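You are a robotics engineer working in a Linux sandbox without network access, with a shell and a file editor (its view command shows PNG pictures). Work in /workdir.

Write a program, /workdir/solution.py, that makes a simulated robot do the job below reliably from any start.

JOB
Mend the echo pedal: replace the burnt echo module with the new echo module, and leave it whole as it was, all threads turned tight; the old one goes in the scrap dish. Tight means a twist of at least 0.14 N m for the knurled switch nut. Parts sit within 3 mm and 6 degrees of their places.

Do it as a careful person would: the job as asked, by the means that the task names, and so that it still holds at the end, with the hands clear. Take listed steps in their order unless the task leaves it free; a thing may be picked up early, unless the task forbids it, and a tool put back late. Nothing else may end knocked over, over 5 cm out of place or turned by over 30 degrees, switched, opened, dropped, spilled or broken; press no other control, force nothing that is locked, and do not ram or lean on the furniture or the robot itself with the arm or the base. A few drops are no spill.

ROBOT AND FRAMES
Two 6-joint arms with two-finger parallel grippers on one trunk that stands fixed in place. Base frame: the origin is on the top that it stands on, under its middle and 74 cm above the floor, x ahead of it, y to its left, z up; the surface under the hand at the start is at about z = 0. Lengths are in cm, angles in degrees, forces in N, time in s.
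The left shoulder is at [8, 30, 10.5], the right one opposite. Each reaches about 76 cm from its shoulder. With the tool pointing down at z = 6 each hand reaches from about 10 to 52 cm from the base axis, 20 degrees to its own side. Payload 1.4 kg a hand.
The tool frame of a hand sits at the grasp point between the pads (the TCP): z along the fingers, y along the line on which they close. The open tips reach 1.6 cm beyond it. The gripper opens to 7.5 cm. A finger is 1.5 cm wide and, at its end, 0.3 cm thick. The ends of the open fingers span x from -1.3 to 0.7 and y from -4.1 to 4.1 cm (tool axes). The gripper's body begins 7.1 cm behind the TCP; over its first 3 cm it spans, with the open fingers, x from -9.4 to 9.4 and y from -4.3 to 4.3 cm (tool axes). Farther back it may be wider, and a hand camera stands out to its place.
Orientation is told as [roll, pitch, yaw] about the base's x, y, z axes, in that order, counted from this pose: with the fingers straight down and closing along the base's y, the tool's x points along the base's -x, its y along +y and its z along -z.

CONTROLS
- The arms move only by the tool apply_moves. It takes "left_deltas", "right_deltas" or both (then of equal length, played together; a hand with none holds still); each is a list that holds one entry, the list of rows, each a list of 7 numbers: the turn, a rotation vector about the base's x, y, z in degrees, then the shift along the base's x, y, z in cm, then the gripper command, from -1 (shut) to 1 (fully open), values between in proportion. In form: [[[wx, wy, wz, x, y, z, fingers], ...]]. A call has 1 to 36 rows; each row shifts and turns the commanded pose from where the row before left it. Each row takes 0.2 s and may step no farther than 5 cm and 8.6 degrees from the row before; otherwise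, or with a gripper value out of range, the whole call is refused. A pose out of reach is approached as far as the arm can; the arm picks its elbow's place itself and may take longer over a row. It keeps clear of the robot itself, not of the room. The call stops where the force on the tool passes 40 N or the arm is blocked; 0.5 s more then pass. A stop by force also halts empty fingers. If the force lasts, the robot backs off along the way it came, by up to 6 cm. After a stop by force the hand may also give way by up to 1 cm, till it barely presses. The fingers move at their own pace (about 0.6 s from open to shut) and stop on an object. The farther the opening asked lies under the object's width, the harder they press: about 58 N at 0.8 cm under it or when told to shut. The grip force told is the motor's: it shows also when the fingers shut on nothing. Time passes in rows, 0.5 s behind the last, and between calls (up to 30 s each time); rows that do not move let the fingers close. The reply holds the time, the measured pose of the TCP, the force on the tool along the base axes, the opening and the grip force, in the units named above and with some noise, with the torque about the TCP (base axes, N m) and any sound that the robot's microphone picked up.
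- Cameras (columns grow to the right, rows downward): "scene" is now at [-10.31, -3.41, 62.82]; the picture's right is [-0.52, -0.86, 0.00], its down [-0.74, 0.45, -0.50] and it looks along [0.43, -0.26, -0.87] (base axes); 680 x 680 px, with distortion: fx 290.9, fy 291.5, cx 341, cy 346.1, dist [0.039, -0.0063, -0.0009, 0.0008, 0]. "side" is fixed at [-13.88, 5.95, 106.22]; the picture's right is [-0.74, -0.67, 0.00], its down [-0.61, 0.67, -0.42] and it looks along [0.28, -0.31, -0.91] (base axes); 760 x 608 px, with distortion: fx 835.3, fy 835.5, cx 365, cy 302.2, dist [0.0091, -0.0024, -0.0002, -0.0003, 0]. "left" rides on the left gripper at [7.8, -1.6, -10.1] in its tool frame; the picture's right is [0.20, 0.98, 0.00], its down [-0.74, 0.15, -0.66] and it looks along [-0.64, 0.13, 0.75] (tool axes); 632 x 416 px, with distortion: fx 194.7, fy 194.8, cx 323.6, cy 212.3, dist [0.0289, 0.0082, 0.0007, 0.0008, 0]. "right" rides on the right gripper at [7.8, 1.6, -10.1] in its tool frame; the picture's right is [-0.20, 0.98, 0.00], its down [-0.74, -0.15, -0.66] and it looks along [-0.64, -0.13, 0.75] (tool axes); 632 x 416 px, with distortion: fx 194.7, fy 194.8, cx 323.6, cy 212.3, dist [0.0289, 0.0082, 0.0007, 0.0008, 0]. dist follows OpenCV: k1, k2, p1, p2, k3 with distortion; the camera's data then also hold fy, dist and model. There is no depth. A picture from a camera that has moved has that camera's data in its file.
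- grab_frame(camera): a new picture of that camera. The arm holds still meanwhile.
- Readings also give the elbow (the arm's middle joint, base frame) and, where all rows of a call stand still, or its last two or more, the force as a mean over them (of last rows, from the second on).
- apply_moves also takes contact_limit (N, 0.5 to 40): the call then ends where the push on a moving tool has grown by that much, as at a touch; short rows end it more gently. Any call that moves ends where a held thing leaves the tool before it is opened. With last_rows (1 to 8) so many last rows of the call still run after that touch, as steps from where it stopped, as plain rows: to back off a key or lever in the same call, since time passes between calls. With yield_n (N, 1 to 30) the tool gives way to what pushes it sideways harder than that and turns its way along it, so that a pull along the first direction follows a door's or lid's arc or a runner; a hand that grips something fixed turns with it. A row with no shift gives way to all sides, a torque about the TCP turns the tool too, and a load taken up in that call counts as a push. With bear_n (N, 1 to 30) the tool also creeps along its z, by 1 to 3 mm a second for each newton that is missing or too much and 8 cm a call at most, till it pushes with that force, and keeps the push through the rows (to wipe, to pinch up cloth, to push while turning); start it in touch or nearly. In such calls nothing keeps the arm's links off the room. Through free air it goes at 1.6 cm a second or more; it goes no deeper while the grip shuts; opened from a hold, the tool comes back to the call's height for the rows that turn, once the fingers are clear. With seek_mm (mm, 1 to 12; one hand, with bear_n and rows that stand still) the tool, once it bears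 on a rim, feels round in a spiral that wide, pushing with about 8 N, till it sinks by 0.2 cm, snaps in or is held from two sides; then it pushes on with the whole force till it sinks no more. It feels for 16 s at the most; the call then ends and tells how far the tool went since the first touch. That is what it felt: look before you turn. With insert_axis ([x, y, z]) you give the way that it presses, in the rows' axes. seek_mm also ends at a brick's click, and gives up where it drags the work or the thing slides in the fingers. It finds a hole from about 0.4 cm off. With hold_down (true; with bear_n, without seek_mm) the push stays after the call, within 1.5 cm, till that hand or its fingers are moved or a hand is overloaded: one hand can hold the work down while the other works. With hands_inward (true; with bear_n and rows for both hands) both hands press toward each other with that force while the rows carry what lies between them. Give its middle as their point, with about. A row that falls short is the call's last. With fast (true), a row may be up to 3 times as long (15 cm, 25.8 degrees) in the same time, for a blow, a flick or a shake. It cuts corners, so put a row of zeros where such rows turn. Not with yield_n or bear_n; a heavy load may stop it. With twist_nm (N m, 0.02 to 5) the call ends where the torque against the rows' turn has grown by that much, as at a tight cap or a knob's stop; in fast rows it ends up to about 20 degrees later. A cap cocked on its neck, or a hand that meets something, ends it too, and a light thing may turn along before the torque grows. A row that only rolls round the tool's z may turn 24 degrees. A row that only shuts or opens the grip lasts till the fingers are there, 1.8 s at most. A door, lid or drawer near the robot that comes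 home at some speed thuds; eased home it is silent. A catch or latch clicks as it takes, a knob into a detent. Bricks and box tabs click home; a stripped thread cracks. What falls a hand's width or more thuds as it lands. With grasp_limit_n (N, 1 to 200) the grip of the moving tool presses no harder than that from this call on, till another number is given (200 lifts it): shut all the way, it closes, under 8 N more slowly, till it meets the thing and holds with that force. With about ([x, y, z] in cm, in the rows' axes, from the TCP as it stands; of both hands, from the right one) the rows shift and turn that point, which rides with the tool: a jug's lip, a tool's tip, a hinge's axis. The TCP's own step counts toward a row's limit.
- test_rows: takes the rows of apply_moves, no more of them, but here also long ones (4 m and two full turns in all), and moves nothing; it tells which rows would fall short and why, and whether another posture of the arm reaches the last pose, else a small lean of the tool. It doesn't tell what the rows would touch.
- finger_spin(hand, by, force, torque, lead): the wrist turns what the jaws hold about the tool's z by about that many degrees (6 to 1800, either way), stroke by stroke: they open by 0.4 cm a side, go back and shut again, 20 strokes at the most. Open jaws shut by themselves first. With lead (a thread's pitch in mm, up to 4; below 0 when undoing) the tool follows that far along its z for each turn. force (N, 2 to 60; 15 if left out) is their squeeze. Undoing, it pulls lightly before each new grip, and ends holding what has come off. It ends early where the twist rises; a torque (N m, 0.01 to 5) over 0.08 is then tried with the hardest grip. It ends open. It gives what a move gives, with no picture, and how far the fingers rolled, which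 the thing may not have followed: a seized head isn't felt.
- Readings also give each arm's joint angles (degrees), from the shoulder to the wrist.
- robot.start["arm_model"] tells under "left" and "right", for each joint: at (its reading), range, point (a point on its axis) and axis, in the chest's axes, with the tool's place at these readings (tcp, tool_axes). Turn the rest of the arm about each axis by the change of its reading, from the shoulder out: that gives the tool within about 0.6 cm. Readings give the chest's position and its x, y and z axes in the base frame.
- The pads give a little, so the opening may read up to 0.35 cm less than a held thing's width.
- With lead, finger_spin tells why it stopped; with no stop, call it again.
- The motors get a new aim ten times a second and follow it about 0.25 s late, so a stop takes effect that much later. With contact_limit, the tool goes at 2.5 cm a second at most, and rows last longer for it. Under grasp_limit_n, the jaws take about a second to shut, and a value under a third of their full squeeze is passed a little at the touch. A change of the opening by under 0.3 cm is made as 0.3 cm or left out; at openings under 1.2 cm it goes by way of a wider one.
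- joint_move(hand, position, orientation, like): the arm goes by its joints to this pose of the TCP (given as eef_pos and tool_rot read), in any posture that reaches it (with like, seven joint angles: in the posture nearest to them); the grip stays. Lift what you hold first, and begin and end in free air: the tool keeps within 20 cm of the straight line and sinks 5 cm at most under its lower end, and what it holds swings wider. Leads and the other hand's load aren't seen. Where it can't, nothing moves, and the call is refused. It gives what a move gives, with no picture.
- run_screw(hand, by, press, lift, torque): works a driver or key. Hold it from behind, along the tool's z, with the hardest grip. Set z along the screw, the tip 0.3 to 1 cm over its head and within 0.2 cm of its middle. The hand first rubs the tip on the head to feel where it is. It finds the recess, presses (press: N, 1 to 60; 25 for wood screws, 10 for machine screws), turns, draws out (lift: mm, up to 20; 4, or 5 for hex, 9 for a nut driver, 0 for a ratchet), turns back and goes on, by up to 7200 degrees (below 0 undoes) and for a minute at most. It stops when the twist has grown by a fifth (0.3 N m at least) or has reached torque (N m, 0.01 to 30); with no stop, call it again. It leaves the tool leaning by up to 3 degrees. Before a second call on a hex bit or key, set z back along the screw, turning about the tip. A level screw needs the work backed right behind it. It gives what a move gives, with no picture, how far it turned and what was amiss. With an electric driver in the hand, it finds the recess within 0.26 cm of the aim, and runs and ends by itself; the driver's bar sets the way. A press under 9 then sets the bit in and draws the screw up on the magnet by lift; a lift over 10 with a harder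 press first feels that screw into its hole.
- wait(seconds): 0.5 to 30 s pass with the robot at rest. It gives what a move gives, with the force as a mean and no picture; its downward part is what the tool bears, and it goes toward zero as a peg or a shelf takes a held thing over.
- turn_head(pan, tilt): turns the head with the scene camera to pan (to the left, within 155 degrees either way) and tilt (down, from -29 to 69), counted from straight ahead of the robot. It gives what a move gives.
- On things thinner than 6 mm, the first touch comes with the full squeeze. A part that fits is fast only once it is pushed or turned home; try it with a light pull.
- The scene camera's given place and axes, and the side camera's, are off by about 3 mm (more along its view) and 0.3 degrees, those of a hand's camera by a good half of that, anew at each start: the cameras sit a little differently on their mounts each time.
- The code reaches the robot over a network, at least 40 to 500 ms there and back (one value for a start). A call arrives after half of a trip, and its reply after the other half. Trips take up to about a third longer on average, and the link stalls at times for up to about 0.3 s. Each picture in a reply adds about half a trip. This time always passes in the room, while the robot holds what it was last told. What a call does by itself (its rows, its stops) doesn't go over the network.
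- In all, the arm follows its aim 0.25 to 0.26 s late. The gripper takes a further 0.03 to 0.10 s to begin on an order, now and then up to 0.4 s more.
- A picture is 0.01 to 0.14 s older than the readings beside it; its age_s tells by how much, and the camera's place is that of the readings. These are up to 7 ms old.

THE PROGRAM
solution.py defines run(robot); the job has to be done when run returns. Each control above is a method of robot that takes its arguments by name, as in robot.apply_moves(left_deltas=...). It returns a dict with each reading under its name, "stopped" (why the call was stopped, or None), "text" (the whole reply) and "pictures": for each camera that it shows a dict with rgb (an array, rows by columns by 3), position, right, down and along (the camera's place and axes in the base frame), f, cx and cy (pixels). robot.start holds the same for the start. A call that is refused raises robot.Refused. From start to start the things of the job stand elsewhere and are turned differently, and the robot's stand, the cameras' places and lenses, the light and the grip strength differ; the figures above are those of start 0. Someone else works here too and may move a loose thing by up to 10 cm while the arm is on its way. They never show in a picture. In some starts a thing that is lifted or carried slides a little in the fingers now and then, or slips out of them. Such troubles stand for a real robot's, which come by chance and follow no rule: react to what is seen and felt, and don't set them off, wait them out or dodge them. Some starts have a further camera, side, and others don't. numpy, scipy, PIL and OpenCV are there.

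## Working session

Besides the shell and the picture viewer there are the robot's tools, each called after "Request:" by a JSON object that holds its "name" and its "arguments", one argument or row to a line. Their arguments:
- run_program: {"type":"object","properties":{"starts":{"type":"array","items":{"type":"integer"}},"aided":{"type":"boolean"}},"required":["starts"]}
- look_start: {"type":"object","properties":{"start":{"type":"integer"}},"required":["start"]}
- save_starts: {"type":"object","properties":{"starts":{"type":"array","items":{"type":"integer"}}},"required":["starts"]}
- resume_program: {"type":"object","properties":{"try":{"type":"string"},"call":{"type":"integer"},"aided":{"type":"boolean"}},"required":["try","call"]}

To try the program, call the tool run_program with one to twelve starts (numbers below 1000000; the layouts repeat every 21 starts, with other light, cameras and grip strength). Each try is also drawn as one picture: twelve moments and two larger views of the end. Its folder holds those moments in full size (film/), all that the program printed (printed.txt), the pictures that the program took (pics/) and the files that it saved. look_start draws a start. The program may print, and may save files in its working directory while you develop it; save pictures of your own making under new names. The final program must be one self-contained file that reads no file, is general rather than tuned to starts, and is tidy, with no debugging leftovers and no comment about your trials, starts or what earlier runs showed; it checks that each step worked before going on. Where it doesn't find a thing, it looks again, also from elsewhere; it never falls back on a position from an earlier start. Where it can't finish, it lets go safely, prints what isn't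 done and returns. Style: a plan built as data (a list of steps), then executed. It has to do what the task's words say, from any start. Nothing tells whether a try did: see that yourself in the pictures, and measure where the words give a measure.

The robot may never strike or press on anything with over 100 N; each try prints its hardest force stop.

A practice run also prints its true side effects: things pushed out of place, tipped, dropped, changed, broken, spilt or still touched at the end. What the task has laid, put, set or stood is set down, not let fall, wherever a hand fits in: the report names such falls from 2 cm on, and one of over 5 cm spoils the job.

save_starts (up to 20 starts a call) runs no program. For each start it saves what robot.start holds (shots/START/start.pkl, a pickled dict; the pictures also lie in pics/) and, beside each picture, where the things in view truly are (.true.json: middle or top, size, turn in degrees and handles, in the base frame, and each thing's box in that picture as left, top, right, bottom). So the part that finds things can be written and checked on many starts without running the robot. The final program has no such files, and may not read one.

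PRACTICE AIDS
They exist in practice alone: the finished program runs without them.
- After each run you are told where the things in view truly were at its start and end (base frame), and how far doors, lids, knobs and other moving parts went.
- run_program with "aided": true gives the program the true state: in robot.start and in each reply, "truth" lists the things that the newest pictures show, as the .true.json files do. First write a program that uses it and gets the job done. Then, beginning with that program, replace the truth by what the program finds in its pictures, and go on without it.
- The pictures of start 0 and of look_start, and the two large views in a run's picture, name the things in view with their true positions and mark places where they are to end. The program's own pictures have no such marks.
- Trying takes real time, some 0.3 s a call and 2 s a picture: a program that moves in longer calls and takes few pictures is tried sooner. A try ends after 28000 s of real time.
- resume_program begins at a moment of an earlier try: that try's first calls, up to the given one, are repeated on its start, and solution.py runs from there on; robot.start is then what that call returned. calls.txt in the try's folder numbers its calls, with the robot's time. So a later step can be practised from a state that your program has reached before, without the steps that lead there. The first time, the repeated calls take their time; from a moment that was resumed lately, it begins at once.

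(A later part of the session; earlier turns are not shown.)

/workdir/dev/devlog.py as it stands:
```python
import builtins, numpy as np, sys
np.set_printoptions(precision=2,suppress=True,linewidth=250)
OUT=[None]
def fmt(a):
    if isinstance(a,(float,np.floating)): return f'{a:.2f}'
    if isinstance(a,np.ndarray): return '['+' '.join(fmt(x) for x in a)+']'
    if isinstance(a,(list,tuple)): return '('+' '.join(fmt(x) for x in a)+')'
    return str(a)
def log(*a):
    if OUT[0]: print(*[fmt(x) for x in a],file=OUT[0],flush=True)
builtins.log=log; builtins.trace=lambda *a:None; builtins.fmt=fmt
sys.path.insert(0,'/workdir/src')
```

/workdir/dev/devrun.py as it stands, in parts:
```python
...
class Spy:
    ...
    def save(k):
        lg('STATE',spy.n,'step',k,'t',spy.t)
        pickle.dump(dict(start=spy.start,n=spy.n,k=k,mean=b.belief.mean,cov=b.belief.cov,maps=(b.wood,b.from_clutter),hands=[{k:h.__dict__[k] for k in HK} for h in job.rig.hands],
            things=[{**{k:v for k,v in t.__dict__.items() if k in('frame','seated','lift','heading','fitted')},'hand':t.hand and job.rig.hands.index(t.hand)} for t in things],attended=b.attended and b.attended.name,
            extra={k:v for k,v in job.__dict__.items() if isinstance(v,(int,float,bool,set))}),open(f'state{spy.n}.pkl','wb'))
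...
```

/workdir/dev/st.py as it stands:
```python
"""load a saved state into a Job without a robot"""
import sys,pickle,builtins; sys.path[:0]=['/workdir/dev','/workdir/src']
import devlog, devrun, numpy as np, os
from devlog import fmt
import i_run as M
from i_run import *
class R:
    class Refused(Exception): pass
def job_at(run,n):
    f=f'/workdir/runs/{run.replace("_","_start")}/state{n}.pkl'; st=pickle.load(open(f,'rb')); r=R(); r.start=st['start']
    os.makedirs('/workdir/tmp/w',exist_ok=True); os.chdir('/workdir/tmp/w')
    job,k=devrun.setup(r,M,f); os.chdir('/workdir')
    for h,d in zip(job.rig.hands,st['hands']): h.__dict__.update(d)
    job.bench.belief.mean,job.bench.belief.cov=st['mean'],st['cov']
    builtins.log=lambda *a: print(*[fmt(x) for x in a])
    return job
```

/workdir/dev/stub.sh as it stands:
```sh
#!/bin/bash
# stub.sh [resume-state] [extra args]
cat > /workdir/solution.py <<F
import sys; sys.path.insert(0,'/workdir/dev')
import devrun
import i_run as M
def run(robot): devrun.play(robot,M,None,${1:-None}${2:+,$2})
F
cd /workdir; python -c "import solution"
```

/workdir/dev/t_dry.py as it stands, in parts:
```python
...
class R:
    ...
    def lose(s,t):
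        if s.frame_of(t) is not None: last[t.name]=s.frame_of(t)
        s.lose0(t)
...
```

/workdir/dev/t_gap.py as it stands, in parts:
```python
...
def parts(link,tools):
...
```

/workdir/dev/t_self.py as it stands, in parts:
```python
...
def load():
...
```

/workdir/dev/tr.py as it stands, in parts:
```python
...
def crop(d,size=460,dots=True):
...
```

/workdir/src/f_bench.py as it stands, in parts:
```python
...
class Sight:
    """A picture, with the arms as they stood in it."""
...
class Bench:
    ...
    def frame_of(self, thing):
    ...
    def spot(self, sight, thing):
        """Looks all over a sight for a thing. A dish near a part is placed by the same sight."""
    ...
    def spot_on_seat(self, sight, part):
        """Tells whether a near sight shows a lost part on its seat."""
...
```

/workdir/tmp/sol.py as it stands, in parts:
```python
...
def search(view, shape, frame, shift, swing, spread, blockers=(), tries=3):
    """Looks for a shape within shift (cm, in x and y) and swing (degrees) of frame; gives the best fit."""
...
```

```bash
cd /workdir; head -40 tmp/dry/038_7/out.txt | grep -v '!!' | cut -c1-160; cat dev/t_spot.py; grep -n "TROUBLE\|STATE\|spot" runs/041_start18/out.txt | tail -30 | cut -c1-200; ls runs/041_start18/pics | tail -40 | tr '\n' ' '
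```

```text
22 STATE 22 step 3 t 0
22 == pull_off knob 3 park knob 3
22 best left [-48.25 11.89 -2.03 1.11 -29.76 17.29 160.44] 7.88
22 route right [9.24 0.00 0.00 0.00] [0.00 0.01]
25 settled right [0.00 0.00 -0.05 -0.00 0.00 -0.00] lag [0.00 0.00 0.00 0.00 0.00 -0.00]
27 settled right [0.00 0.00 -0.03 -0.00 0.00 -0.00] lag [0.00 0.00 0.00 0.00 -0.00 -0.00]
30 holding right [0 0 25] [-0.00 -0.01 0.03 -0.00 -0.00 0.00]
30 route left [11.33 -0.03 18.00 -0.35] [0.96 2.09]
30 TROUBLE pull_off no free way for the left hand
32 best right [-74.54 5.83 -3.75 1.34 -20.99 -16.77 70.53] 7.45
32 route right [10.39 11.14 -17.86 0.50] [0.00 0.28]
33 route left [9.34 12.41 -2.04 -0.50] [0.00 0.52]
36 settled left [0.00 -0.00 -0.05 -0.00 0.00 -0.00] lag [-0.00 0.00 0.00 -0.00 0.00 -0.00]
38 settled left [0.00 -0.00 -0.03 -0.00 -0.00 -0.00] lag [-0.00 -0.00 0.00 -0.00 0.00 -0.00]
41 holding left [0 0 25] [-0.00 0.00 0.03 0.00 0.00 0.00]
41 route right [9.58 7.91 -18.00 -0.39] [0.00 0.11]
45 settled right [0.00 0.00 -0.04 0.00 0.00 -0.00] lag [-0.00 0.00 0.00 -0.00 0.00 -0.00]
import devlog, pickle, sys, time
from f_bench import *
T=pickle.load(open('/workdir/tmp/truth.pkl','rb'))
class Fake:
    class Refused(Exception): pass
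    def __init__(s,n): s.start=pickle.load(open(f'/workdir/shots/{n}/start.pkl','rb'))
def err(f,t,per):
    if f is None: return 'NONE'
    if t is None: return '?'+fmt(f[:2,3])
    c=t.get('centre') or t['top']; return fmt(np.r_[f[:2,3]-c[:2],wrap(yaw_of(f)-t['yaw'],per)].round(1)).replace('0 ',' ').replace('0]',']')
if __name__=='__main__':
  if len(sys.argv)>1: devlog.OUT[0]=sys.stdout
  for n in [int(a) for a in sys.argv[1:]] or range(40):
    t0=time.time(); r=Fake(n); rig=Rig(r); b=Bench(rig); s=Sight(rig,'scene',r.start['pictures']['scene'])
    b.spot_leaflet(s); t1=time.time()
    for th in (b.pedal,b.spares,b.scrap,b.parts['new module']): b.spot(s,th)
    t=T[n]
    print(n,'L',err(b.leaflet.frame,t.get('echo pedal leaflet'),360),'P',err(b.pedal.frame,t.get('echo pedal base'),360),'Sp',err(b.spares.frame,t.get('spares dish'),180),'Sc',err(b.scrap.frame,t.get('scrap dish'),180),'M',err(b.parts['new module'].frame,t.get('new echo module'),180),round(t1-t0,1),round(time.time()-t1,1))
376:406 spot nut ()
377:407 spot nut ()
380:410 spot nut ()
381:411 spot nut ()
384:414 spot nut ()
385:415 spot nut ()
388:418 spot nut ()
389:419 spot nut ()
390:419 TROUBLE park the nut is not in sight
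391:421 spot nut ()
392:422 spot nut ()
393:423 spot nut ((0.66 27.30 [21.08 30.16 -0.01]))
394:423 STATE 423 step 11 t 758.90
408:443 STATE 443 step 12 t 779.00
417:454 STATE 454 step 13 t 793.20
433:467 TROUBLE pull_off the left hand did not get to its goal
456:501 STATE 501 step 14 t 882.00
483:533 spot scrap dish ((0.70 138.00 [21.00 -39.42 -0.26]))
494:543 STATE 543 step 15 t 945.40
496:544 spot new module ()
497:545 spot new module ((0.89 74.60 [18.44 10.75 0.23]))
554:596 STATE 596 step 16 t 1003.70
592:637 STATE 637 step 17 t 1046.90
596:637 TROUBLE screw_on no hand can take the nut
599:638 TROUBLE screw_on no hand can take the nut
602:639 TROUBLE screw_on no hand can take the nut
605:640 TROUBLE screw_on no hand can take the nut
608:641 TROUBLE screw_on no hand can take the nut
611:642 TROUBLE screw_on no hand can take the nut
612:643 STATE 643 step 17 t 1055.20
598_right.json 598_right.png 603_right.json 603_right.png 610_right.json 610_right.png 612_right.json 612_right.png 615_right.json 615_right.png 617_right.json 617_right.png 624_right.json 624_right.png 628_right.json 628_right.png 630_right.json 630_right.png 633_right.json 633_right.png 644_right.json 644_right.png 646_right.json 646_right.png 650_right.json 650_right.png 654_right.json 654_right.png 661_right.json 661_right.png 663_right.json 663_right.png 667_right.json 667_right.png 670_right.json 670_right.png 681_right.json 681_right.png 685_right.json 685_right.png 
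```

```bash
cd /workdir; grep -n "STATE\|TROUBLE" runs/041_start18/out.txt | head -30 | cut -c1-150; grep -n "grab_frame" runs/041_start18/calls.txt | awk -F: '{print $2}' | awk '$1>=355 && $1<=424' | cut -c1-80 | tr '\n' ';'; ls runs/041_start18/pics/*.png | xargs -n1 basename | awk -F_ '$1>380 && $1<470' | tr '\n' ' '; cat runs/041_start18/pics/598_right.json
```

```text
1:0 STATE 0 step 0 t 0
10:8 STATE 8 step 1 t 17.40
24:14 STATE 14 step 2 t 36.50
39:21 STATE 21 step 3 t 60.00
64:49 STATE 49 step 4 t 109.70
79:63 STATE 63 step 5 t 131.90
103:86 STATE 86 step 6 t 162.30
119:101 STATE 101 step 7 t 195.70
140:129 STATE 129 step 8 t 234.90
155:144 STATE 144 step 9 t 266.20
186:183 TROUBLE unscrew the right hand did not get to its goal
288:312 TROUBLE unscrew the fingers did not get hold of the nut
303:331 TROUBLE unscrew the nut is not on its seat
304:335 STATE 335 step 10 t 622.70
334:363 TROUBLE park the nut is not in sight
362:391 TROUBLE park the nut is not in sight
390:419 TROUBLE park the nut is not in sight
394:423 STATE 423 step 11 t 758.90
408:443 STATE 443 step 12 t 779.00
417:454 STATE 454 step 13 t 793.20
433:467 TROUBLE pull_off the left hand did not get to its goal
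456:501 STATE 501 step 14 t 882.00
494:543 STATE 543 step 15 t 945.40
554:596 STATE 596 step 16 t 1003.70
592:637 STATE 637 step 17 t 1046.90
596:637 TROUBLE screw_on no hand can take the nut
599:638 TROUBLE screw_on no hand can take the nut
602:639 TROUBLE screw_on no hand can take the nut
605:640 TROUBLE screw_on no hand can take the nut
608:641 TROUBLE screw_on no hand can take the nut
355 650.3 s grab_frame;358 657.0 s grab_frame;359 657.4 s grab_frame;362 667.5 s grab_frame;363 667.9 s grab_frame;365 669.1 s grab_frame;366 669.5 s grab_frame;367 669.9 s grab_frame;370 678.4 s grab_frame;371 678.7 s grab_frame;374 684.7 s grab_frame;375 685.0 s grab_frame;378 690.2 s grab_frame;379 690.5 s grab_frame;382 694.1 s grab_frame;383 694.5 s grab_frame;386 701.2 s grab_frame;387 701.6 s grab_frame;390 712.6 s grab_frame;391 712.9 s grab_frame;393 714.1 s grab_frame;394 714.4 s grab_frame;395 714.8 s grab_frame;398 723.7 s grab_frame;399 724.0 s grab_frame;402 730.1 s grab_frame;403 730.4 s grab_frame;406 735.5 s grab_frame;407 735.8 s grab_frame;410 739.4 s grab_frame;411 739.7 s grab_frame;414 746.8 s grab_frame;415 747.1 s grab_frame;418 757.4 s grab_frame;419 757.8 s grab_frame;421 759.0 s grab_frame;422 759.3 s grab_frame;423 759.7 s grab_frame;381_scene.png 382_side.png 385_left.png 386_scene.png 389_right.png 390_scene.png 393_left.png 394_scene.png 397_right.png 398_scene.png 401_left.png 402_scene.png 405_right.png 406_scene.png 408_right.png 409_scene.png 410_side.png 413_left.png 414_scene.png 417_right.png 418_scene.png 421_left.png 422_scene.png 425_right.png 426_scene.png 429_left.png 430_scene.png 433_right.png 434_scene.png 436_right.png 437_scene.png 438_side.png 441_left.png 442_scene.png 445_right.png 446_scene.png 449_left.png 450_scene.png 453_right.png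 454_scene.png 457_left.png 458_scene.png 461_right.png 462_scene.png 464_right.png 465_scene.png 466_side.png 468_right.png {"position": [12.63, 3.83, 13.15], "right": [-0.8274, 0.5599, 0.0434], "down": [0.3856, 0.5102, 0.7689], "along": [0.4083, 0.653, -0.638], "f": 194.7, "cx": 323.6, "cy": 212.3, "fy": 194.8, "dist": [0.0289, 0.0082, 0.0007, 0.0008, 0], "model": "radial", "age_s": 0.126}
```

```bash
cd /workdir; cat > tmp/t_nut.py <<'E'
import sys; sys.path.insert(0,'/workdir/dev')
from st import *
import json,glob
from PIL import Image
job=job_at('041_18',335); b=job.bench; nut=b.parts['nut']
print(nut.seated,nut.frame,b.frame_of(b.pedal)[:2,3])
for f in sorted(glob.glob('runs/041_start18/pics/*.png')):
    n,name=os.path.basename(f)[:-4].split('_')
    if not 370<=int(n)<=410: continue
    p=json.load(open(f[:-4]+'.json')); p['rgb']=np.array(Image.open(f).convert('RGB'))
    s=Sight(job.rig,name,p); print(n,name,end=' ')
    if nut.frame is not None or nut.seated: b.lose(nut)
    print(b.spot_on_seat(s,nut),end=' '); b.spot(s,nut)
E
python tmp/t_nut.py 2>&1 | grep -v "mount\|measure" | cut -c1-200; grep -A3 "333 \|331 " runs/041_start18/out.txt | grep TRUTH | cut -c1-200
```

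```text
False None [12.72 -9.56]
Traceback (most recent call last):
  File "/workdir/tmp/t_nut.py", line 13, in <module>
    print(b.spot_on_seat(s,nut),end=' '); b.spot(s,nut)
          ~~~~~~~~~~~~~~^^^^^^^
  File "/workdir/src/f_bench.py", line 179, in spot_on_seat
    if not (self.see(sight, self.pedal) and self.gauge(sight, part, GOOD_MATCH - 0.1)):
            ~~~~~~~~^^^^^^^^^^^^^^^^^^^
  File "/workdir/src/f_bench.py", line 240, in see
    trace(sight, thing, fit, blockers)  # dev
    ~~~~~^^^^^^^^^^^^^^^^^^^^^^^^^^^^^
  File "/workdir/dev/devrun.py", line 34, in trace
    pickle.dump(dict(rgb=sight.view.rgb,px=sight.view.project(M.carry(fit.frame,p)),frame=fit.frame,bl=bl,name=thing.name,focal=sight.view.focal,centre=sight.view.centre,dist=sight.view.dist,shape=thi
                                                                                                                                                                                                        
FileNotFoundError: [Errno 2] No such file or directory: 'tr/0335_pedal.pkl'
```

```bash
cd /workdir; echo "    builtins.trace=lambda *a:None" > tmp/x; sed -i 's/^    return job$/    builtins.trace=lambda *a:None\n    return job/' dev/st.py; python tmp/t_nut.py 2>&1 | grep -v "mount" | cut -c1-200
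```

```text
False None [12.72 -9.56]
372 right measure right pedal 0.83 193 0.06 [-0.01 -0.01 0.00 -0.00 -0.05 -0.01] [0.17 0.09 0.13 0.34 0.42 0.28]
gauge nut 0.39 36.90 [0.00 0.00 -0.02 -0.00 -0.00 0.00] was 0.00
False spot nut ()
373 right measure right pedal 0.82 193 0.07 [0.01 0.01 -0.01 0.01 -0.06 -0.01] [0.05 0.05 0.07 0.31 0.31 0.25]
gauge nut 0.37 36.90 [0.00 0.00 -0.02 -0.00 -0.00 0.00] was 0.00
False spot nut ()
379 left False spot nut ()
380 right measure right pedal 0.83 197 1.01 [0.05 -0.02 -0.01 0.04 -0.08 -0.00] [0.13 0.07 0.10 0.32 0.36 0.25]
gauge nut 0.34 36.90 [0.00 0.00 -0.04 -0.00 0.00 -0.00] was 0.00
False spot nut ()
381 scene False spot nut ()
382 side False spot nut ()
385 left False spot nut ()
386 scene False spot nut ()
389 right False spot nut ()
390 scene False spot nut ()
393 left False spot nut ()
394 scene False spot nut ()
397 right False spot nut ()
398 scene False spot nut ()
401 left False spot nut ()
402 scene False spot nut ()
405 right measure right pedal 0.86 171 6.70 [-0.29 -0.51 0.07 -0.01 0.08 -0.32] [0.37 0.25 0.19 0.31 0.66 0.76]
gauge nut 0.00 0.00 [0.00 0.00 0.00 0.00 0.00 0.00] was 0.00
False spot nut ()
406 scene False spot nut ()
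408 right measure right pedal 0.87 170 0.16 [-0.01 0.01 0.00 -0.01 -0.07 -0.05] [0.16 0.05 0.10 0.28 0.36 0.29]
gauge nut 0.00 0.00 [0.00 0.00 0.00 0.00 0.00 0.00] was 0.00
False spot nut ()
409 scene False spot nut ()
410 side False spot nut ()
```

```bash
cd /workdir; python - <<'E'
from PIL import Image
ims=[Image.open(f'runs/041_start18/pics/{n}.png').convert('RGB') for n in ('372_right','380_right','405_right','408_right')]
W=Image.new('RGB',(1264,832))
for k,i in enumerate(ims): W.paste(i,((k%2)*632,(k//2)*416))
W.save('tmp/v.png')
E
```

```text
(no output)
```

View /workdir/tmp/v.png

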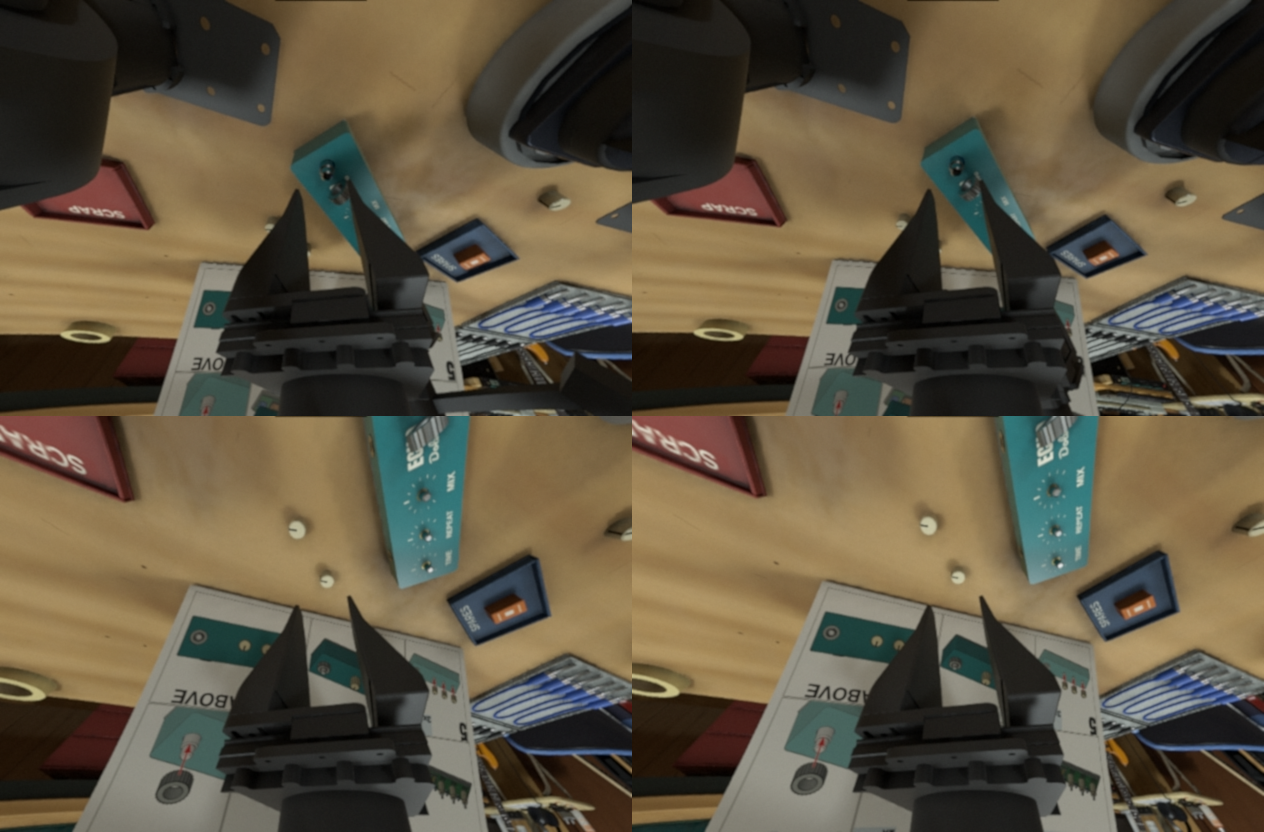

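```bash
cd /workdir; python - <<'E'
from PIL import Image
a=Image.open('runs/041_start18/pics/372_right.png').convert('RGB').crop((280,120,400,240)).resize((600,600),Image.BICUBIC)
b=Image.open('runs/041_start18/pics/405_right.png').convert('RGB').crop((360,0,480,120)).resize((600,600),Image.BICUBIC)
W=Image.new('RGB',(1200,600)); W.paste(a,(0,0)); W.paste(b,(600,0)); W.save('tmp/v.png')
E
python - <<'E'
import sys; sys.path.insert(0,'/workdir/dev')
import json,glob
for f in ['runs/041_start16','runs/041_start18']:
    import os; print(os.listdir('/workdir/'+f)[:40])
E
```

```text
['film', 'state0.pkl', 'calls.txt', 'state420.pkl', 'solution.py', 'state292.pkl', 'state583.pkl', 'state15.pkl', 'state462.pkl', 'state9.pkl', 'state84.pkl', 'state59.pkl', 'state365.pkl', 'state348.pkl', 'state98.pkl', 'state276.pkl', 'tr', 'printed.txt', 'out.txt', 'state321.pkl', 'state134.pkl', 'pics', 'state45.pkl', 'state312.pkl', 'state120.pkl', 'film.png', 'state22.pkl']
['film', 'state543.pkl', 'state0.pkl', 'state144.pkl', 'calls.txt', 'state335.pkl', 'solution.py', 'state63.pkl', 'state423.pkl', 'state21.pkl', 'state443.pkl', 'state86.pkl', 'state8.pkl', 'state637.pkl', 'state596.pkl', 'tr', 'printed.txt', 'out.txt', 'state49.pkl', 'state454.pkl', 'state129.pkl', 'pics', 'state501.pkl', 'state643.pkl', 'state14.pkl', 'film.png', 'state101.pkl']
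```

View /workdir/tmp/v.png

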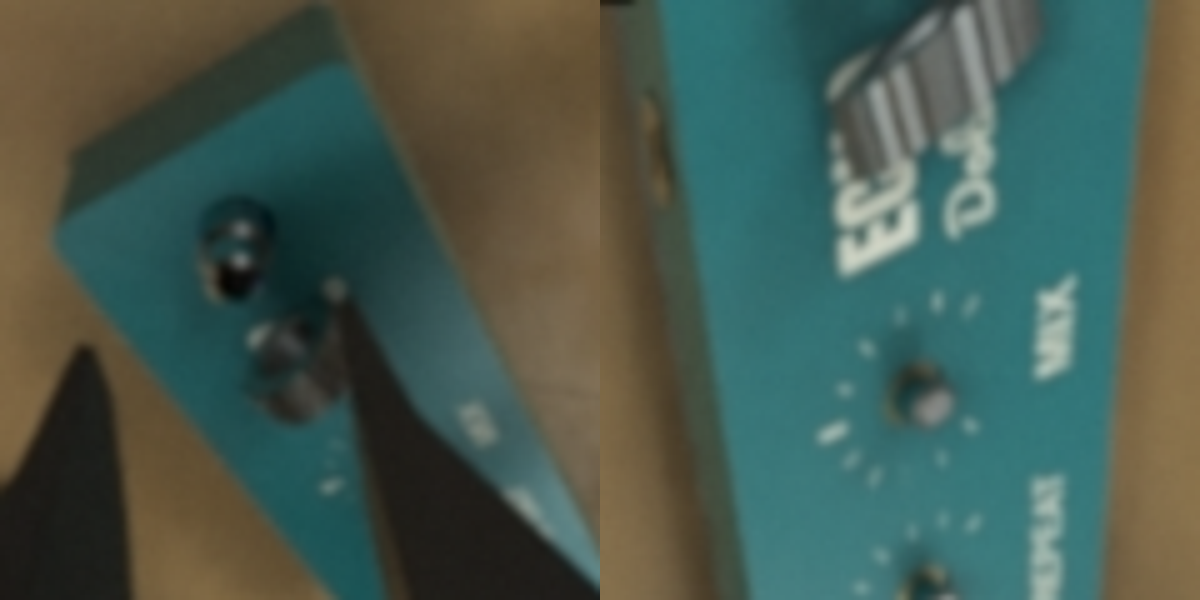

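```bash
cd /workdir; dev/stub.sh; cat solution.py
```

```text
import sys; sys.path.insert(0,'/workdir/dev')
import devrun
import i_run as M
def run(robot): devrun.play(robot,M,None,None)
```

Request:
{"name": "run_program", "arguments": {
  "starts": [13,14,16,17,18,19,20,50],
  "aided": true
}}

```text
start 13: the program ran to its end; ended at 1792 s after 1065 calls; force stops 0; side effects: none; picture: runs/042_start13/film.png
truly, at the start (base frame, cm): echo pedal base middle [14.9, -8.5, 2.7], turned -108.0 degrees; echo pedal cover middle [14.9, -8.5, 2.2], turned -108.0 degrees; new echo module middle [18.7, 19.8, 1.3], turned -87.0 degrees; knurled switch nut middle [13.0, -14.5, 4.1], turned -108.0 degrees; pedal knob middle [16.8, -2.6, 4.6], turned -108.0 degrees; pedal knob middle [15.8, -5.7, 4.6], turned -108.0 degrees; pedal knob middle [14.9, -8.7, 4.6], turned -108.0 degrees; scrap dish top [21.5, -31.8, 0.4], turned -108.0 degrees; power plug middle [46.7, 41.6, 0.9], turned -90.0 degrees; patch lead middle [34.7, 43.7, 0.7]; power plug middle [46.7, 45.6, 0.9], turned -90.0 degrees; patch plug middle [24.8, 41.6, 1.1], turned -90.0 degrees; scrap dish middle [21.5, -31.8, 0.7], turned -108.0 degrees; power plug middle [46.7, 48.8, 0.9], turned -90.0 degrees; patch plug middle [24.8, 45.6, 1.1], turned -90.0 degrees; patch lead middle [34.7, 50.9, 0.7]
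truly, at the end (base frame, cm): echo pedal base middle [15.2, -9.5, 2.7], turned -102.0 degrees; echo pedal cover middle [15.2, -9.4, 2.1], turned -102.0 degrees; new echo module middle [14.6, -12.5, 2.1], turned -102.0 degrees; knurled switch nut middle [14.0, -15.7, 4.1], turned -167.0 degrees; pedal knob middle [16.5, -3.4, 4.6], turned -110.0 degrees; pedal knob middle [15.8, -6.6, 4.6], turned -105.0 degrees; pedal knob middle [15.2, -9.7, 4.6], turned -104.0 degrees; burnt echo module middle [21.1, -32.1, 1.3], turned -155.0 degrees; scrap dish top [21.5, -31.8, 0.4], turned -108.0 degrees; patch plug middle [24.8, 45.6, 1.1], turned -90.0 degrees; patch plug middle [24.8, 41.6, 1.1], turned -90.0 degrees; patch plug middle [24.8, 48.8, 1.1], turned -90.0 degrees; patch plug middle [24.8, 52.8, 1.1], turned -90.0 degrees; patch plug middle [24.8, 56.0, 1.1], turned -90.0 degrees; patch lead tray middle [31.2, 50.8, 0.5], turned -90.0 degrees; scrap dish middle [21.5, -31.8, 0.7], turned -108.0 degrees
pull_off: the fingers did not get hold of the burnt module
plug_in: the knob 2 does not stand right on its seat
plug_in: the knob 2 does not stand right on its seat
done 1791.4

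start 14: the program ran to its end; ended at 1781 s after 1000 calls; force stops 0; side effects: none; picture: runs/042_start14/film.png
truly, at the start (base frame, cm): echo pedal base middle [21.3, -21.4, 2.7], turned -77.0 degrees; echo pedal cover middle [21.3, -21.4, 2.2], turned -77.0 degrees; new echo module middle [15.5, 0.6, 1.3], turned -106.0 degrees; knurled switch nut middle [22.7, -27.5, 4.1], turned -77.0 degrees; pedal knob middle [19.9, -15.3, 4.6], turned -77.0 degrees; pedal knob middle [20.6, -18.5, 4.6], turned -77.0 degrees; pedal knob middle [21.4, -21.6, 4.6], turned -77.0 degrees; scrap dish top [13.8, -46.8, 0.4], turned -100.0 degrees; patch lead middle [34.7, 30.9, 0.7]; power plug middle [46.7, 28.8, 0.9], turned -90.0 degrees; power plug middle [46.7, 32.8, 0.9], turned -90.0 degrees; power plug middle [46.7, 25.6, 0.9], turned -90.0 degrees; patch lead middle [34.7, 23.7, 0.7]; power plug middle [46.7, 36.0, 0.9], turned -90.0 degrees; patch lead tray middle [31.2, 30.8, 0.5], turned -90.0 degrees; patch lead middle [34.7, 38.1, 0.7]
truly, at the end (base frame, cm): echo pedal base middle [24.4, -21.2, 2.7], turned -54.0 degrees; echo pedal cover middle [24.4, -21.1, 2.1], turned -54.0 degrees; new echo module middle [26.2, -23.7, 2.1], turned -53.0 degrees; knurled switch nut middle [28.1, -26.3, 4.1], turned -82.0 degrees; pedal knob middle [20.8, -16.2, 4.6], turned -55.0 degrees; pedal knob middle [22.6, -18.8, 4.6], turned -53.0 degrees; pedal knob middle [24.5, -21.4, 4.6], turned -56.0 degrees; burnt echo module middle [13.8, -47.1, 1.3], turned 23.0 degrees; scrap dish top [13.8, -46.8, 0.4], turned -100.0 degrees; patch plug middle [24.8, 40.0, 1.1], turned -90.0 degrees; scrap dish middle [13.8, -46.8, 0.7], turned -100.0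 degrees; patch plug middle [24.8, 36.0, 1.1], turned -90.0 degrees; patch plug middle [24.8, 32.8, 1.1], turned -90.0 degrees; patch plug middle [24.8, 28.8, 1.1], turned -90.0 degrees; patch lead middle [34.7, 38.1, 0.7]; patch lead tray middle [31.2, 30.8, 0.5], turned -90.0 degrees
plug_in: the knob 3 does not stand right on its seat
plug_in: the left hand did not get to its goal
plug_in: the left hand did not get to its goal
plug_in: the left hand did not get to its goal
done 1780.6

start 16: the program ran to its end; ended at 1660 s after 952 calls; force stops 0; side effects: none; picture: runs/042_start16/film.png
truly, at the start (base frame, cm): echo pedal base middle [21.7, 16.0, 2.7], turned -122.0 degrees; echo pedal cover middle [21.7, 16.0, 2.2], turned -122.0 degrees; new echo module middle [18.2, 40.4, 1.3], turned -113.0 degrees; knurled switch nut middle [18.4, 10.7, 4.1], turned -122.0 degrees; pedal knob middle [25.0, 21.3, 4.6], turned -122.0 degrees; pedal knob middle [23.3, 18.6, 4.6], turned -122.0 degrees; pedal knob middle [21.6, 15.8, 4.6], turned -122.0 degrees; scrap dish top [19.3, -11.1, 0.4], turned -120.0 degrees; blue tour t-shirt middle [34.1, -38.7, 4.6], its own corners (two of the hem, then the upper outer ends) [[38.4, -28.8, 0.2], [36.5, -32.0, 0.2], [30.2, -29.0, 3.1], [31.5, -29.1, 0.4]], the middle of its top edge [32.0, -44.5, 7.9], 12% lying open; echo pedal leaflet middle [43.1, 18.6, 13.3], turned -99.0 degrees; spares dish middle [18.6, 40.2, 0.7], turned -113.0 degrees; scrap dish middle [19.3, -11.1, 0.7], turned -120.0 degrees; masking tape roll middle [68.0, -23.0, 1.0], turned -90.0 degrees; copper wire spool middle [69.5, -44.0, 2.5], turned -70.0 degrees; patch plug middle [24.8, 61.6, 1.1], turned -90.0 degrees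; patch lead middle [34.7, 63.7, 0.7]
truly, at the end (base frame, cm): echo pedal base middle [21.9, 15.4, 2.7], turned -124.0 degrees; echo pedal cover middle [22.0, 15.4, 2.2], turned -124.0 degrees; new echo module middle [20.2, 12.9, 2.1], turned -124.0 degrees; knurled switch nut middle [18.4, 10.2, 4.1], turned -110.0 degrees; pedal knob middle [25.4, 20.6, 4.6], turned -124.0 degrees; pedal knob middle [23.6, 17.9, 4.6], turned -124.0 degrees; pedal knob middle [21.8, 15.3, 4.6], turned -124.0 degrees; burnt echo module middle [19.8, -11.3, 1.3], turned -61.0 degrees; scrap dish top [19.3, -11.1, 0.4], turned -120.0 degrees; spares dish middle [18.6, 40.2, 0.7], turned -113.0 degrees; blue tour t-shirt middle [34.1, -38.8, 4.5], its own corners (two of the hem, then the upper outer ends) [[38.4, -28.8, 0.2], [36.5, -32.0, 0.2], [30.2, -29.0, 3.0], [31.5, -29.1, 0.4]], the middle of its top edge [31.8, -45.3, 7.1], 13% lying open; patch plug middle [24.8, 61.6, 1.1], turned -90.0 degrees; patch plug middle [24.8, 65.6, 1.1], turned -90.0 degrees; patch plug middle [24.8, 68.8, 1.1], turned -90.0 degrees; patch lead middle [34.7, 63.7, 0.7]; patch plug middle [24.8, 72.8, 1.1], turned -90.0 degrees
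unscrew: the right hand did not get to its goal
screw_on: the nut is not on its seat
fit: the nut sits fast
done 1660.1

start 17: the program ran to its end; ended at 1596 s after 961 calls; force stops 1, the hardest at 40 N; side effects: none; picture: runs/042_start17/film.png
truly, at the start (base frame, cm): echo pedal base middle [15.2, -11.1, 2.7], turned -129.0 degrees; echo pedal cover middle [15.2, -11.1, 2.2], turned -129.0 degrees; new echo module middle [15.9, 8.7, 1.3], turned -104.0 degrees; knurled switch nut middle [11.2, -16.0, 4.1], turned -129.0 degrees; pedal knob middle [19.1, -6.3, 4.6], turned -129.0 degrees; pedal knob middle [17.1, -8.8, 4.6], turned -129.0 degrees; pedal knob middle [15.1, -11.2, 4.6], turned -129.0 degrees; scrap dish top [21.4, -41.8, 0.4], turned -76.0 degrees; patch lead middle [34.7, 33.7, 0.7]; power plug middle [46.7, 31.6, 0.9], turned -90.0 degrees; power plug middle [46.7, 35.6, 0.9], turned -90.0 degrees; power plug middle [46.7, 38.8, 0.9], turned -90.0 degrees; patch lead middle [34.7, 40.9, 0.7]; patch plug middle [24.8, 31.6, 1.1], turned -90.0 degrees; patch lead tray middle [31.2, 40.8, 0.5], turned -90.0 degrees; power plug middle [46.7, 42.8, 0.9], turned -90.0 degrees
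truly, at the end (base frame, cm): echo pedal base middle [12.3, -9.2, 2.7], turned -151.0 degrees; echo pedal cover middle [12.2, -9.1, 2.1], turned -151.0 degrees; new echo module middle [9.6, -10.7, 2.1], turned -151.0 degrees; knurled switch nut middle [6.8, -12.2, 4.1], turned -52.0 degrees; pedal knob middle [17.8, -6.2, 4.6], turned -154.0 degrees; pedal knob middle [14.9, -7.7, 4.6], turned -154.0 degrees; pedal knob middle [12.1, -9.3, 4.6], turned -154.0 degrees; burnt echo module middle [21.1, -41.1, 1.3], turned 55.0 degrees; scrap dish top [21.4, -41.8, 0.4], turned -76.0 degrees; patch plug middle [24.8, 46.0, 1.1], turned -90.0 degrees; patch plug middle [24.8, 42.8, 1.1], turned -90.0 degrees; patch plug middle [24.8, 50.0, 1.1], turned -90.0 degrees; patch plug middle [24.8, 38.8, 1.1], turned -90.0 degrees; scrap dish middle [21.4, -41.8, 0.7], turned -76.0 degrees; patch plug middle [24.8, 35.6, 1.1], turned -90.0 degrees; patch lead tray middle [31.2, 40.8, 0.5], turned -90.0 degrees
unscrew: the right hand was stopped in row 1 (left hand): the force on the tool passed its limit at 40 N (the readings are from after the stop); the commanded pose is now the measured one
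done 1595.5

start 18: the program ran to its end; ended at 1616 s after 1081 calls; force stops 0; side effects: none; picture: runs/042_start18/film.png
truly, at the start (base frame, cm): echo pedal base middle [13.6, -9.2, 2.7], turned -136.0 degrees; echo pedal cover middle [13.6, -9.2, 2.2], turned -136.0 degrees; new echo module middle [18.6, 10.3, 1.3], turned -112.0 degrees; knurled switch nut middle [9.0, -13.6, 4.1], turned -136.0 degrees; pedal knob middle [18.0, -4.9, 4.6], turned -136.0 degrees; pedal knob middle [15.7, -7.1, 4.6], turned -136.0 degrees; pedal knob middle [13.4, -9.4, 4.6], turned -136.0 degrees; scrap dish top [22.4, -38.7, 0.4], turned -85.0 degrees; patch lead middle [34.7, 33.7, 0.7]; power plug middle [46.7, 31.6, 0.9], turned -90.0 degrees; power plug middle [46.7, 35.6, 0.9], turned -90.0 degrees; power plug middle [46.7, 38.8, 0.9], turned -90.0 degrees; patch lead middle [34.7, 40.9, 0.7]; scrap dish middle [22.4, -38.7, 0.7], turned -85.0 degrees; patch plug middle [24.8, 31.6, 1.1], turned -90.0 degrees; patch lead tray middle [31.2, 40.8, 0.5], turned -90.0 degrees
truly, at the end (base frame, cm): echo pedal base middle [14.3, -11.7, 2.7], turned -126.0 degrees; echo pedal cover middle [14.3, -11.7, 2.1], turned -127.0 degrees; new echo module middle [12.5, -14.2, 2.1], turned -127.0 degrees; knurled switch nut middle [10.6, -16.8, 4.1], turned -80.0 degrees; pedal knob middle [18.0, -6.7, 4.6], turned -128.0 degrees; pedal knob middle [16.1, -9.3, 4.6], turned -126.0 degrees; pedal knob middle [14.2, -11.8, 4.6], turned -126.0 degrees; burnt echo module middle [22.5, -39.1, 1.3], turned -150.0 degrees; scrap dish top [22.4, -38.7, 0.4], turned -85.0 degrees; patch plug middle [24.8, 46.0, 1.1], turned -90.0 degrees; patch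 plug middle [24.8, 42.8, 1.1], turned -90.0 degrees; patch plug middle [24.8, 50.0, 1.1], turned -90.0 degrees; scrap dish middle [22.4, -38.7, 0.7], turned -85.0 degrees; patch plug middle [24.8, 38.8, 1.1], turned -90.0 degrees; patch plug middle [24.8, 35.6, 1.1], turned -90.0 degrees; patch lead tray middle [31.2, 40.8, 0.5], turned -90.0 degrees
plug_in: the new module does not stand right on its seat
plug_in: the new module does not go onto its seat
done 1616.3

start 19: the program ran to its end; ended at 1616 s after 1053 calls; force stops 0; side effects: none; picture: runs/042_start19/film.png
truly, at the start (base frame, cm): echo pedal base middle [23.9, 11.0, 2.7], turned -80.0 degrees; echo pedal cover middle [23.9, 11.0, 2.2], turned -80.0 degrees; new echo module middle [18.2, 40.7, 1.3], turned -99.0 degrees; knurled switch nut middle [24.9, 4.7, 4.1], turned -80.0 degrees; pedal knob middle [22.8, 17.1, 4.6], turned -80.0 degrees; pedal knob middle [23.4, 13.9, 4.6], turned -80.0 degrees; pedal knob middle [23.9, 10.8, 4.6], turned -80.0 degrees; scrap dish top [16.5, -7.6, 0.4], turned -67.0 degrees; blue tour t-shirt middle [34.1, -38.7, 4.6], its own corners (two of the hem, then the upper outer ends) [[38.4, -28.8, 0.2], [36.5, -32.0, 0.2], [30.2, -29.0, 3.1], [31.5, -29.1, 0.4]], the middle of its top edge [32.0, -44.5, 7.9], 12% lying open; echo pedal leaflet middle [42.4, 22.7, 13.3], turned -89.0 degrees; spares dish middle [18.6, 40.6, 0.7], turned -99.0 degrees; masking tape roll middle [68.0, -23.0, 1.0], turned -90.0 degrees; scrap dish middle [16.5, -7.6, 0.7], turned -67.0 degrees; copper wire spool middle [69.5, -44.0, 2.5], turned -70.0 degrees; patch plug middle [24.8, 61.6, 1.1], turned -90.0 degrees; patch lead middle [34.7,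 63.7, 0.7]
truly, at the end (base frame, cm): echo pedal base middle [24.9, 11.6, 2.7], turned -84.0 degrees; echo pedal cover middle [24.9, 11.5, 2.1], turned -84.0 degrees; knurled switch nut middle [25.6, 5.3, 4.1], turned -25.0 degrees; pedal knob middle [24.2, 17.7, 4.6], turned -88.0 degrees; pedal knob middle [24.5, 14.6, 4.6], turned -82.0 degrees; pedal knob middle [24.9, 11.4, 4.6], turned -82.0 degrees; burnt echo module middle [16.8, -7.7, 1.3], turned -49.0 degrees; scrap dish top [16.5, -7.6, 0.4], turned -67.0 degrees; spares dish middle [18.6, 40.6, 0.7], turned -99.0 degrees; blue tour t-shirt middle [33.1, -39.5, 4.1], its own corners (two of the hem, then the upper outer ends) [[38.4, -28.8, 0.2], [36.5, -32.0, 0.2], [27.0, -28.6, 3.4], [31.2, -29.0, 0.1]], the middle of its top edge [31.4, -47.4, 4.8], 14% lying open; patch plug middle [24.8, 61.6, 1.1], turned -90.0 degrees; patch plug middle [24.8, 65.6, 1.1], turned -90.0 degrees; patch plug middle [24.8, 68.8, 1.1], turned -90.0 degrees; patch lead middle [34.7, 63.7, 0.7]; patch plug middle [24.8, 72.8, 1.1], turned -90.0 degrees; patch lead tray middle [31.2, 70.8, 0.5], turned -90.0 degrees
pull_off: the fingers did not get hold of the burnt module
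plug_in: the knob 1 is not where it was
plug_in: the knob 1 does not stand right on its seat
plug_in: the knob 2 does not stand right on its seat
done 1615.9

start 20: the program ran to its end; ended at 1436 s after 1006 calls; force stops 0; side effects: none; picture: runs/042_start20/film.png
truly, at the start (base frame, cm): echo pedal base middle [18.6, -21.1, 2.7], turned -58.0 degrees; echo pedal cover middle [18.6, -21.1, 2.2], turned -58.0 degrees; new echo module middle [15.6, 7.7, 1.3], turned -68.0 degrees; knurled switch nut middle [21.9, -26.5, 4.1], turned -58.0 degrees; pedal knob middle [15.3, -15.9, 4.6], turned -58.0 degrees; pedal knob middle [17.0, -18.6, 4.6], turned -58.0 degrees; pedal knob middle [18.7, -21.3, 4.6], turned -58.0 degrees; scrap dish top [20.5, -39.1, 0.4], turned -91.0 degrees; patch lead middle [34.7, 33.7, 0.7]; power plug middle [46.7, 31.6, 0.9], turned -90.0 degrees; power plug middle [46.7, 35.6, 0.9], turned -90.0 degrees; echo pedal leaflet middle [43.0, -21.2, 13.3], turned -101.0 degrees; power plug middle [46.7, 38.8, 0.9], turned -90.0 degrees; patch lead middle [34.7, 40.9, 0.7]; patch plug middle [24.8, 31.6, 1.1], turned -90.0 degrees; patch lead tray middle [31.2, 40.8, 0.5], turned -90.0 degrees
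truly, at the end (base frame, cm): echo pedal base middle [17.9, -21.6, 2.7], turned -68.0 degrees; echo pedal cover middle [17.9, -21.7, 2.2], turned -68.0 degrees; new echo module middle [19.0, -24.5, 2.1], turned -68.0 degrees; knurled switch nut middle [20.2, -27.5, 4.1], turned -22.0 degrees; pedal knob middle [15.5, -15.9, 4.6], turned -67.0 degrees; pedal knob middle [16.7, -18.8, 4.6], turned -69.0 degrees; pedal knob middle [17.9, -21.8, 4.6], turned -70.0 degrees; burnt echo module middle [20.2, -39.3, 1.3], turned -110.0 degrees; scrap dish top [20.5, -39.1, 0.4], turned -91.0 degrees; patch plug middle [24.8, 46.0, 1.1], turned -90.0 degrees; patch plug middle [24.8, 42.8, 1.1], turned -90.0 degrees; patch plug middle [24.8, 50.0, 1.1], turned -90.0 degrees; patch plug middle [24.8, 38.8, 1.1], turned -90.0 degrees; scrap dish middle [20.5, -39.1, 0.7], turned -91.0 degrees; patch plug middle [24.8, 35.6, 1.1], turned -90.0 degrees; patch lead tray middle [31.2, 40.8, 0.5], turned -90.0 degrees
unscrew: the right hand does not get round
screw_on: the right hand did not get to its goal
done 1436.4

start 50: the program ran to its end; ended at 1503 s after 1029 calls; force stops 0; side effects: none; picture: runs/042_start50/film.png
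truly, at the start (base frame, cm): echo pedal base middle [24.3, -7.7, 2.7], turned -77.0 degrees; echo pedal cover middle [24.3, -7.6, 2.2], turned -77.0 degrees; new echo module middle [14.2, 10.8, 1.3], turned -95.0 degrees; knurled switch nut middle [25.8, -13.8, 4.1], turned -77.0 degrees; pedal knob middle [22.9, -1.6, 4.6], turned -77.0 degrees; pedal knob middle [23.6, -4.7, 4.6], turned -77.0 degrees; pedal knob middle [24.4, -7.8, 4.6], turned -77.0 degrees; scrap dish top [22.5, -40.2, 0.4], turned -106.0 degrees; patch lead middle [34.7, 33.7, 0.7]; power plug middle [46.7, 31.6, 0.9], turned -90.0 degrees; power plug middle [46.7, 35.6, 0.9], turned -90.0 degrees; power plug middle [46.7, 38.8, 0.9], turned -90.0 degrees; patch lead middle [34.7, 40.9, 0.7]; patch plug middle [24.8, 31.6, 1.1], turned -90.0 degrees; patch lead tray middle [31.2, 40.8, 0.5], turned -90.0 degrees; power plug middle [46.7, 42.8, 0.9], turned -90.0 degrees
truly, at the end (base frame, cm): echo pedal base middle [23.6, -7.7, 2.7], turned -78.0 degrees; echo pedal cover middle [23.6, -7.6, 2.1], turned -78.0 degrees; new echo module middle [24.2, -10.7, 2.1], turned -78.0 degrees; knurled switch nut middle [24.9, -13.8, 4.1], turned 86.0 degrees; pedal knob middle [22.4, -1.6, 4.6], turned -78.0 degrees; pedal knob middle [23.0, -4.7, 4.6], turned -78.0 degrees; pedal knob middle [23.6, -7.8, 4.6], turned -79.0 degrees; burnt echo module middle [22.3, -40.6, 1.3], turned 63.0 degrees; scrap dish top [22.5, -40.2, 0.4], turned -106.0 degrees; patch plug middle [24.8, 46.0, 1.1], turned -90.0 degrees; patch plug middle [24.8, 42.8, 1.1], turned -90.0 degrees; scrap dish middle [22.5, -40.2, 0.7], turned -106.0 degrees; patch plug middle [24.8, 50.0, 1.1], turned -90.0 degrees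; patch plug middle [24.8, 38.8, 1.1], turned -90.0 degrees; patch plug middle [24.8, 35.6, 1.1], turned -90.0 degrees; patch lead tray middle [31.2, 40.8, 0.5], turned -90.0 degrees
fit: the cover is not where it was
plug_in: the knob 1 does not stand right on its seat
plug_in: the knob 1 does not stand right on its seat
done 1503.0
```

```bash
cd /workdir; cat dev/sum.sh dev/w.sh; dev/sum.sh 042 170 12
```

```text
#!/bin/bash
# sum.sh RUN : troubles and short rows per start
for d in /workdir/runs/$1_start*; do echo "## ${d##*/} short rows: $(grep -c 'out of reach' $d/out.txt)"; grep -E "TROUBLE|Traceback|left the tool" $d/out.txt | cut -c1-${2:-140} | head -${3:-8}; done
#!/bin/bash
# w.sh RUN_START from to [exclude] [width]
f=/workdir/runs/${1%_*}_start${1#*_}/out.txt
awk -v a=$2 -v b=$3 '$1>=a && $1<=b' $f | grep -v -E " (${4:-route|STATE|mount|settled}) " | sed 's/abs err.*//; s/\(measure .*\]\) \[.*/\1/' | cut -c1-${5:-170}
## 042_start13 short rows: 1
407 TROUBLE pull_off the fingers did not get hold of the burnt module
895 TROUBLE plug_in the knob 2 does not stand right on its seat
947 TROUBLE plug_in the knob 2 does not stand right on its seat
## 042_start14 short rows: 1
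895 TROUBLE plug_in the knob 3 does not stand right on its seat
898 TROUBLE plug_in the left hand did not get to its goal
914 TROUBLE plug_in the left hand did not get to its goal
930 TROUBLE plug_in the left hand did not get to its goal
## 042_start16 short rows: 4
209 TROUBLE unscrew the right hand did not get to its goal
677 TROUBLE screw_on the nut is not on its seat
704 TROUBLE fit the nut sits fast
## 042_start17 short rows: 1
265 TROUBLE unscrew the right hand was stopped in row 1 (left hand): the force on the tool passed its limit at 40 N (the readings are from after the stop); the commanded 
## 042_start18 short rows: 1
445 TROUBLE plug_in the new module does not stand right on its seat
507 TROUBLE plug_in the new module does not go onto its seat
## 042_start19 short rows: 2
401 TROUBLE pull_off the fingers did not get hold of the burnt module
770 TROUBLE plug_in the knob 1 is not where it was
814 TROUBLE plug_in the knob 1 does not stand right on its seat
926 TROUBLE plug_in the knob 2 does not stand right on its seat
## 042_start20 short rows: 3
332 TROUBLE unscrew the right hand does not get round
627 TROUBLE screw_on the right hand did not get to its goal
## 042_start50 short rows: 0
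482 TROUBLE fit the cover is not where it was
799 TROUBLE plug_in the knob 1 does not stand right on its seat
854 TROUBLE plug_in the knob 1 does not stand right on its seat
```

```bash
cd /workdir; cat > dev/ped.py <<'E'
"""true pedal pose per saved state: prints believed pedal pose at each step"""
import sys,glob,pickle,re,numpy as np
for run in sorted(glob.glob(f'/workdir/runs/{sys.argv[1]}_*')):
    fs=sorted(glob.glob(run+'/state*.pkl'),key=lambda f:int(re.search(r'state(\d+)',f)[1]))
    out=[];last=None
    for f in fs:
        st=pickle.load(open(f,'rb')); p=st['mean'][26:29]
        if st['k']<3: continue
        if last is not None:
            d=p-last
            if np.hypot(*d[:2])>0.7 or abs(d[2])>3: out.append(f"step{st['k']-1}@{ln}-{st['n']}: {d.round(1)}")
        last=p; ln=st['n']
    print(run[-11:],'; '.join(out))
E
python dev/ped.py 042
```

```text
042_start13 step6@146-355: [ -1.3   0.1 -11.2]; step11@551-800: [ 1.3 -1.  13.2]
042_start14 step6@153-380: [ 3.6  0.6 27.5]; step11@538-758: [-0.1 -0.2 -3.4]
042_start16 step11@557-804: [ 0.2 -0.9 -2.1]
042_start17 step6@158-413: [ -1.9   1.6 -28.8]; step7@413-445: [-0.4  0.   3.6]; step11@582-809: [-0.6 -0.   3. ]
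042_start18 step5@107-147: [ 0.3 -0.4 -3.4]; step9@409-576: [ 0.4 -1.4 12.4]; step11@615-925: [ 0.3 -0.9 -0.5]
042_start19 step11@540-767: [-0.2 -0.3 -5.5]; step12@767-886: [0.5 0.3 3.7]; step13@886-997: [0.3 0.6 0.8]
042_start20 step6@146-379: [-0.4  0.1 -4.9]; step11@545-846: [-0.4 -0.4 -3.1]
042_start50 
```

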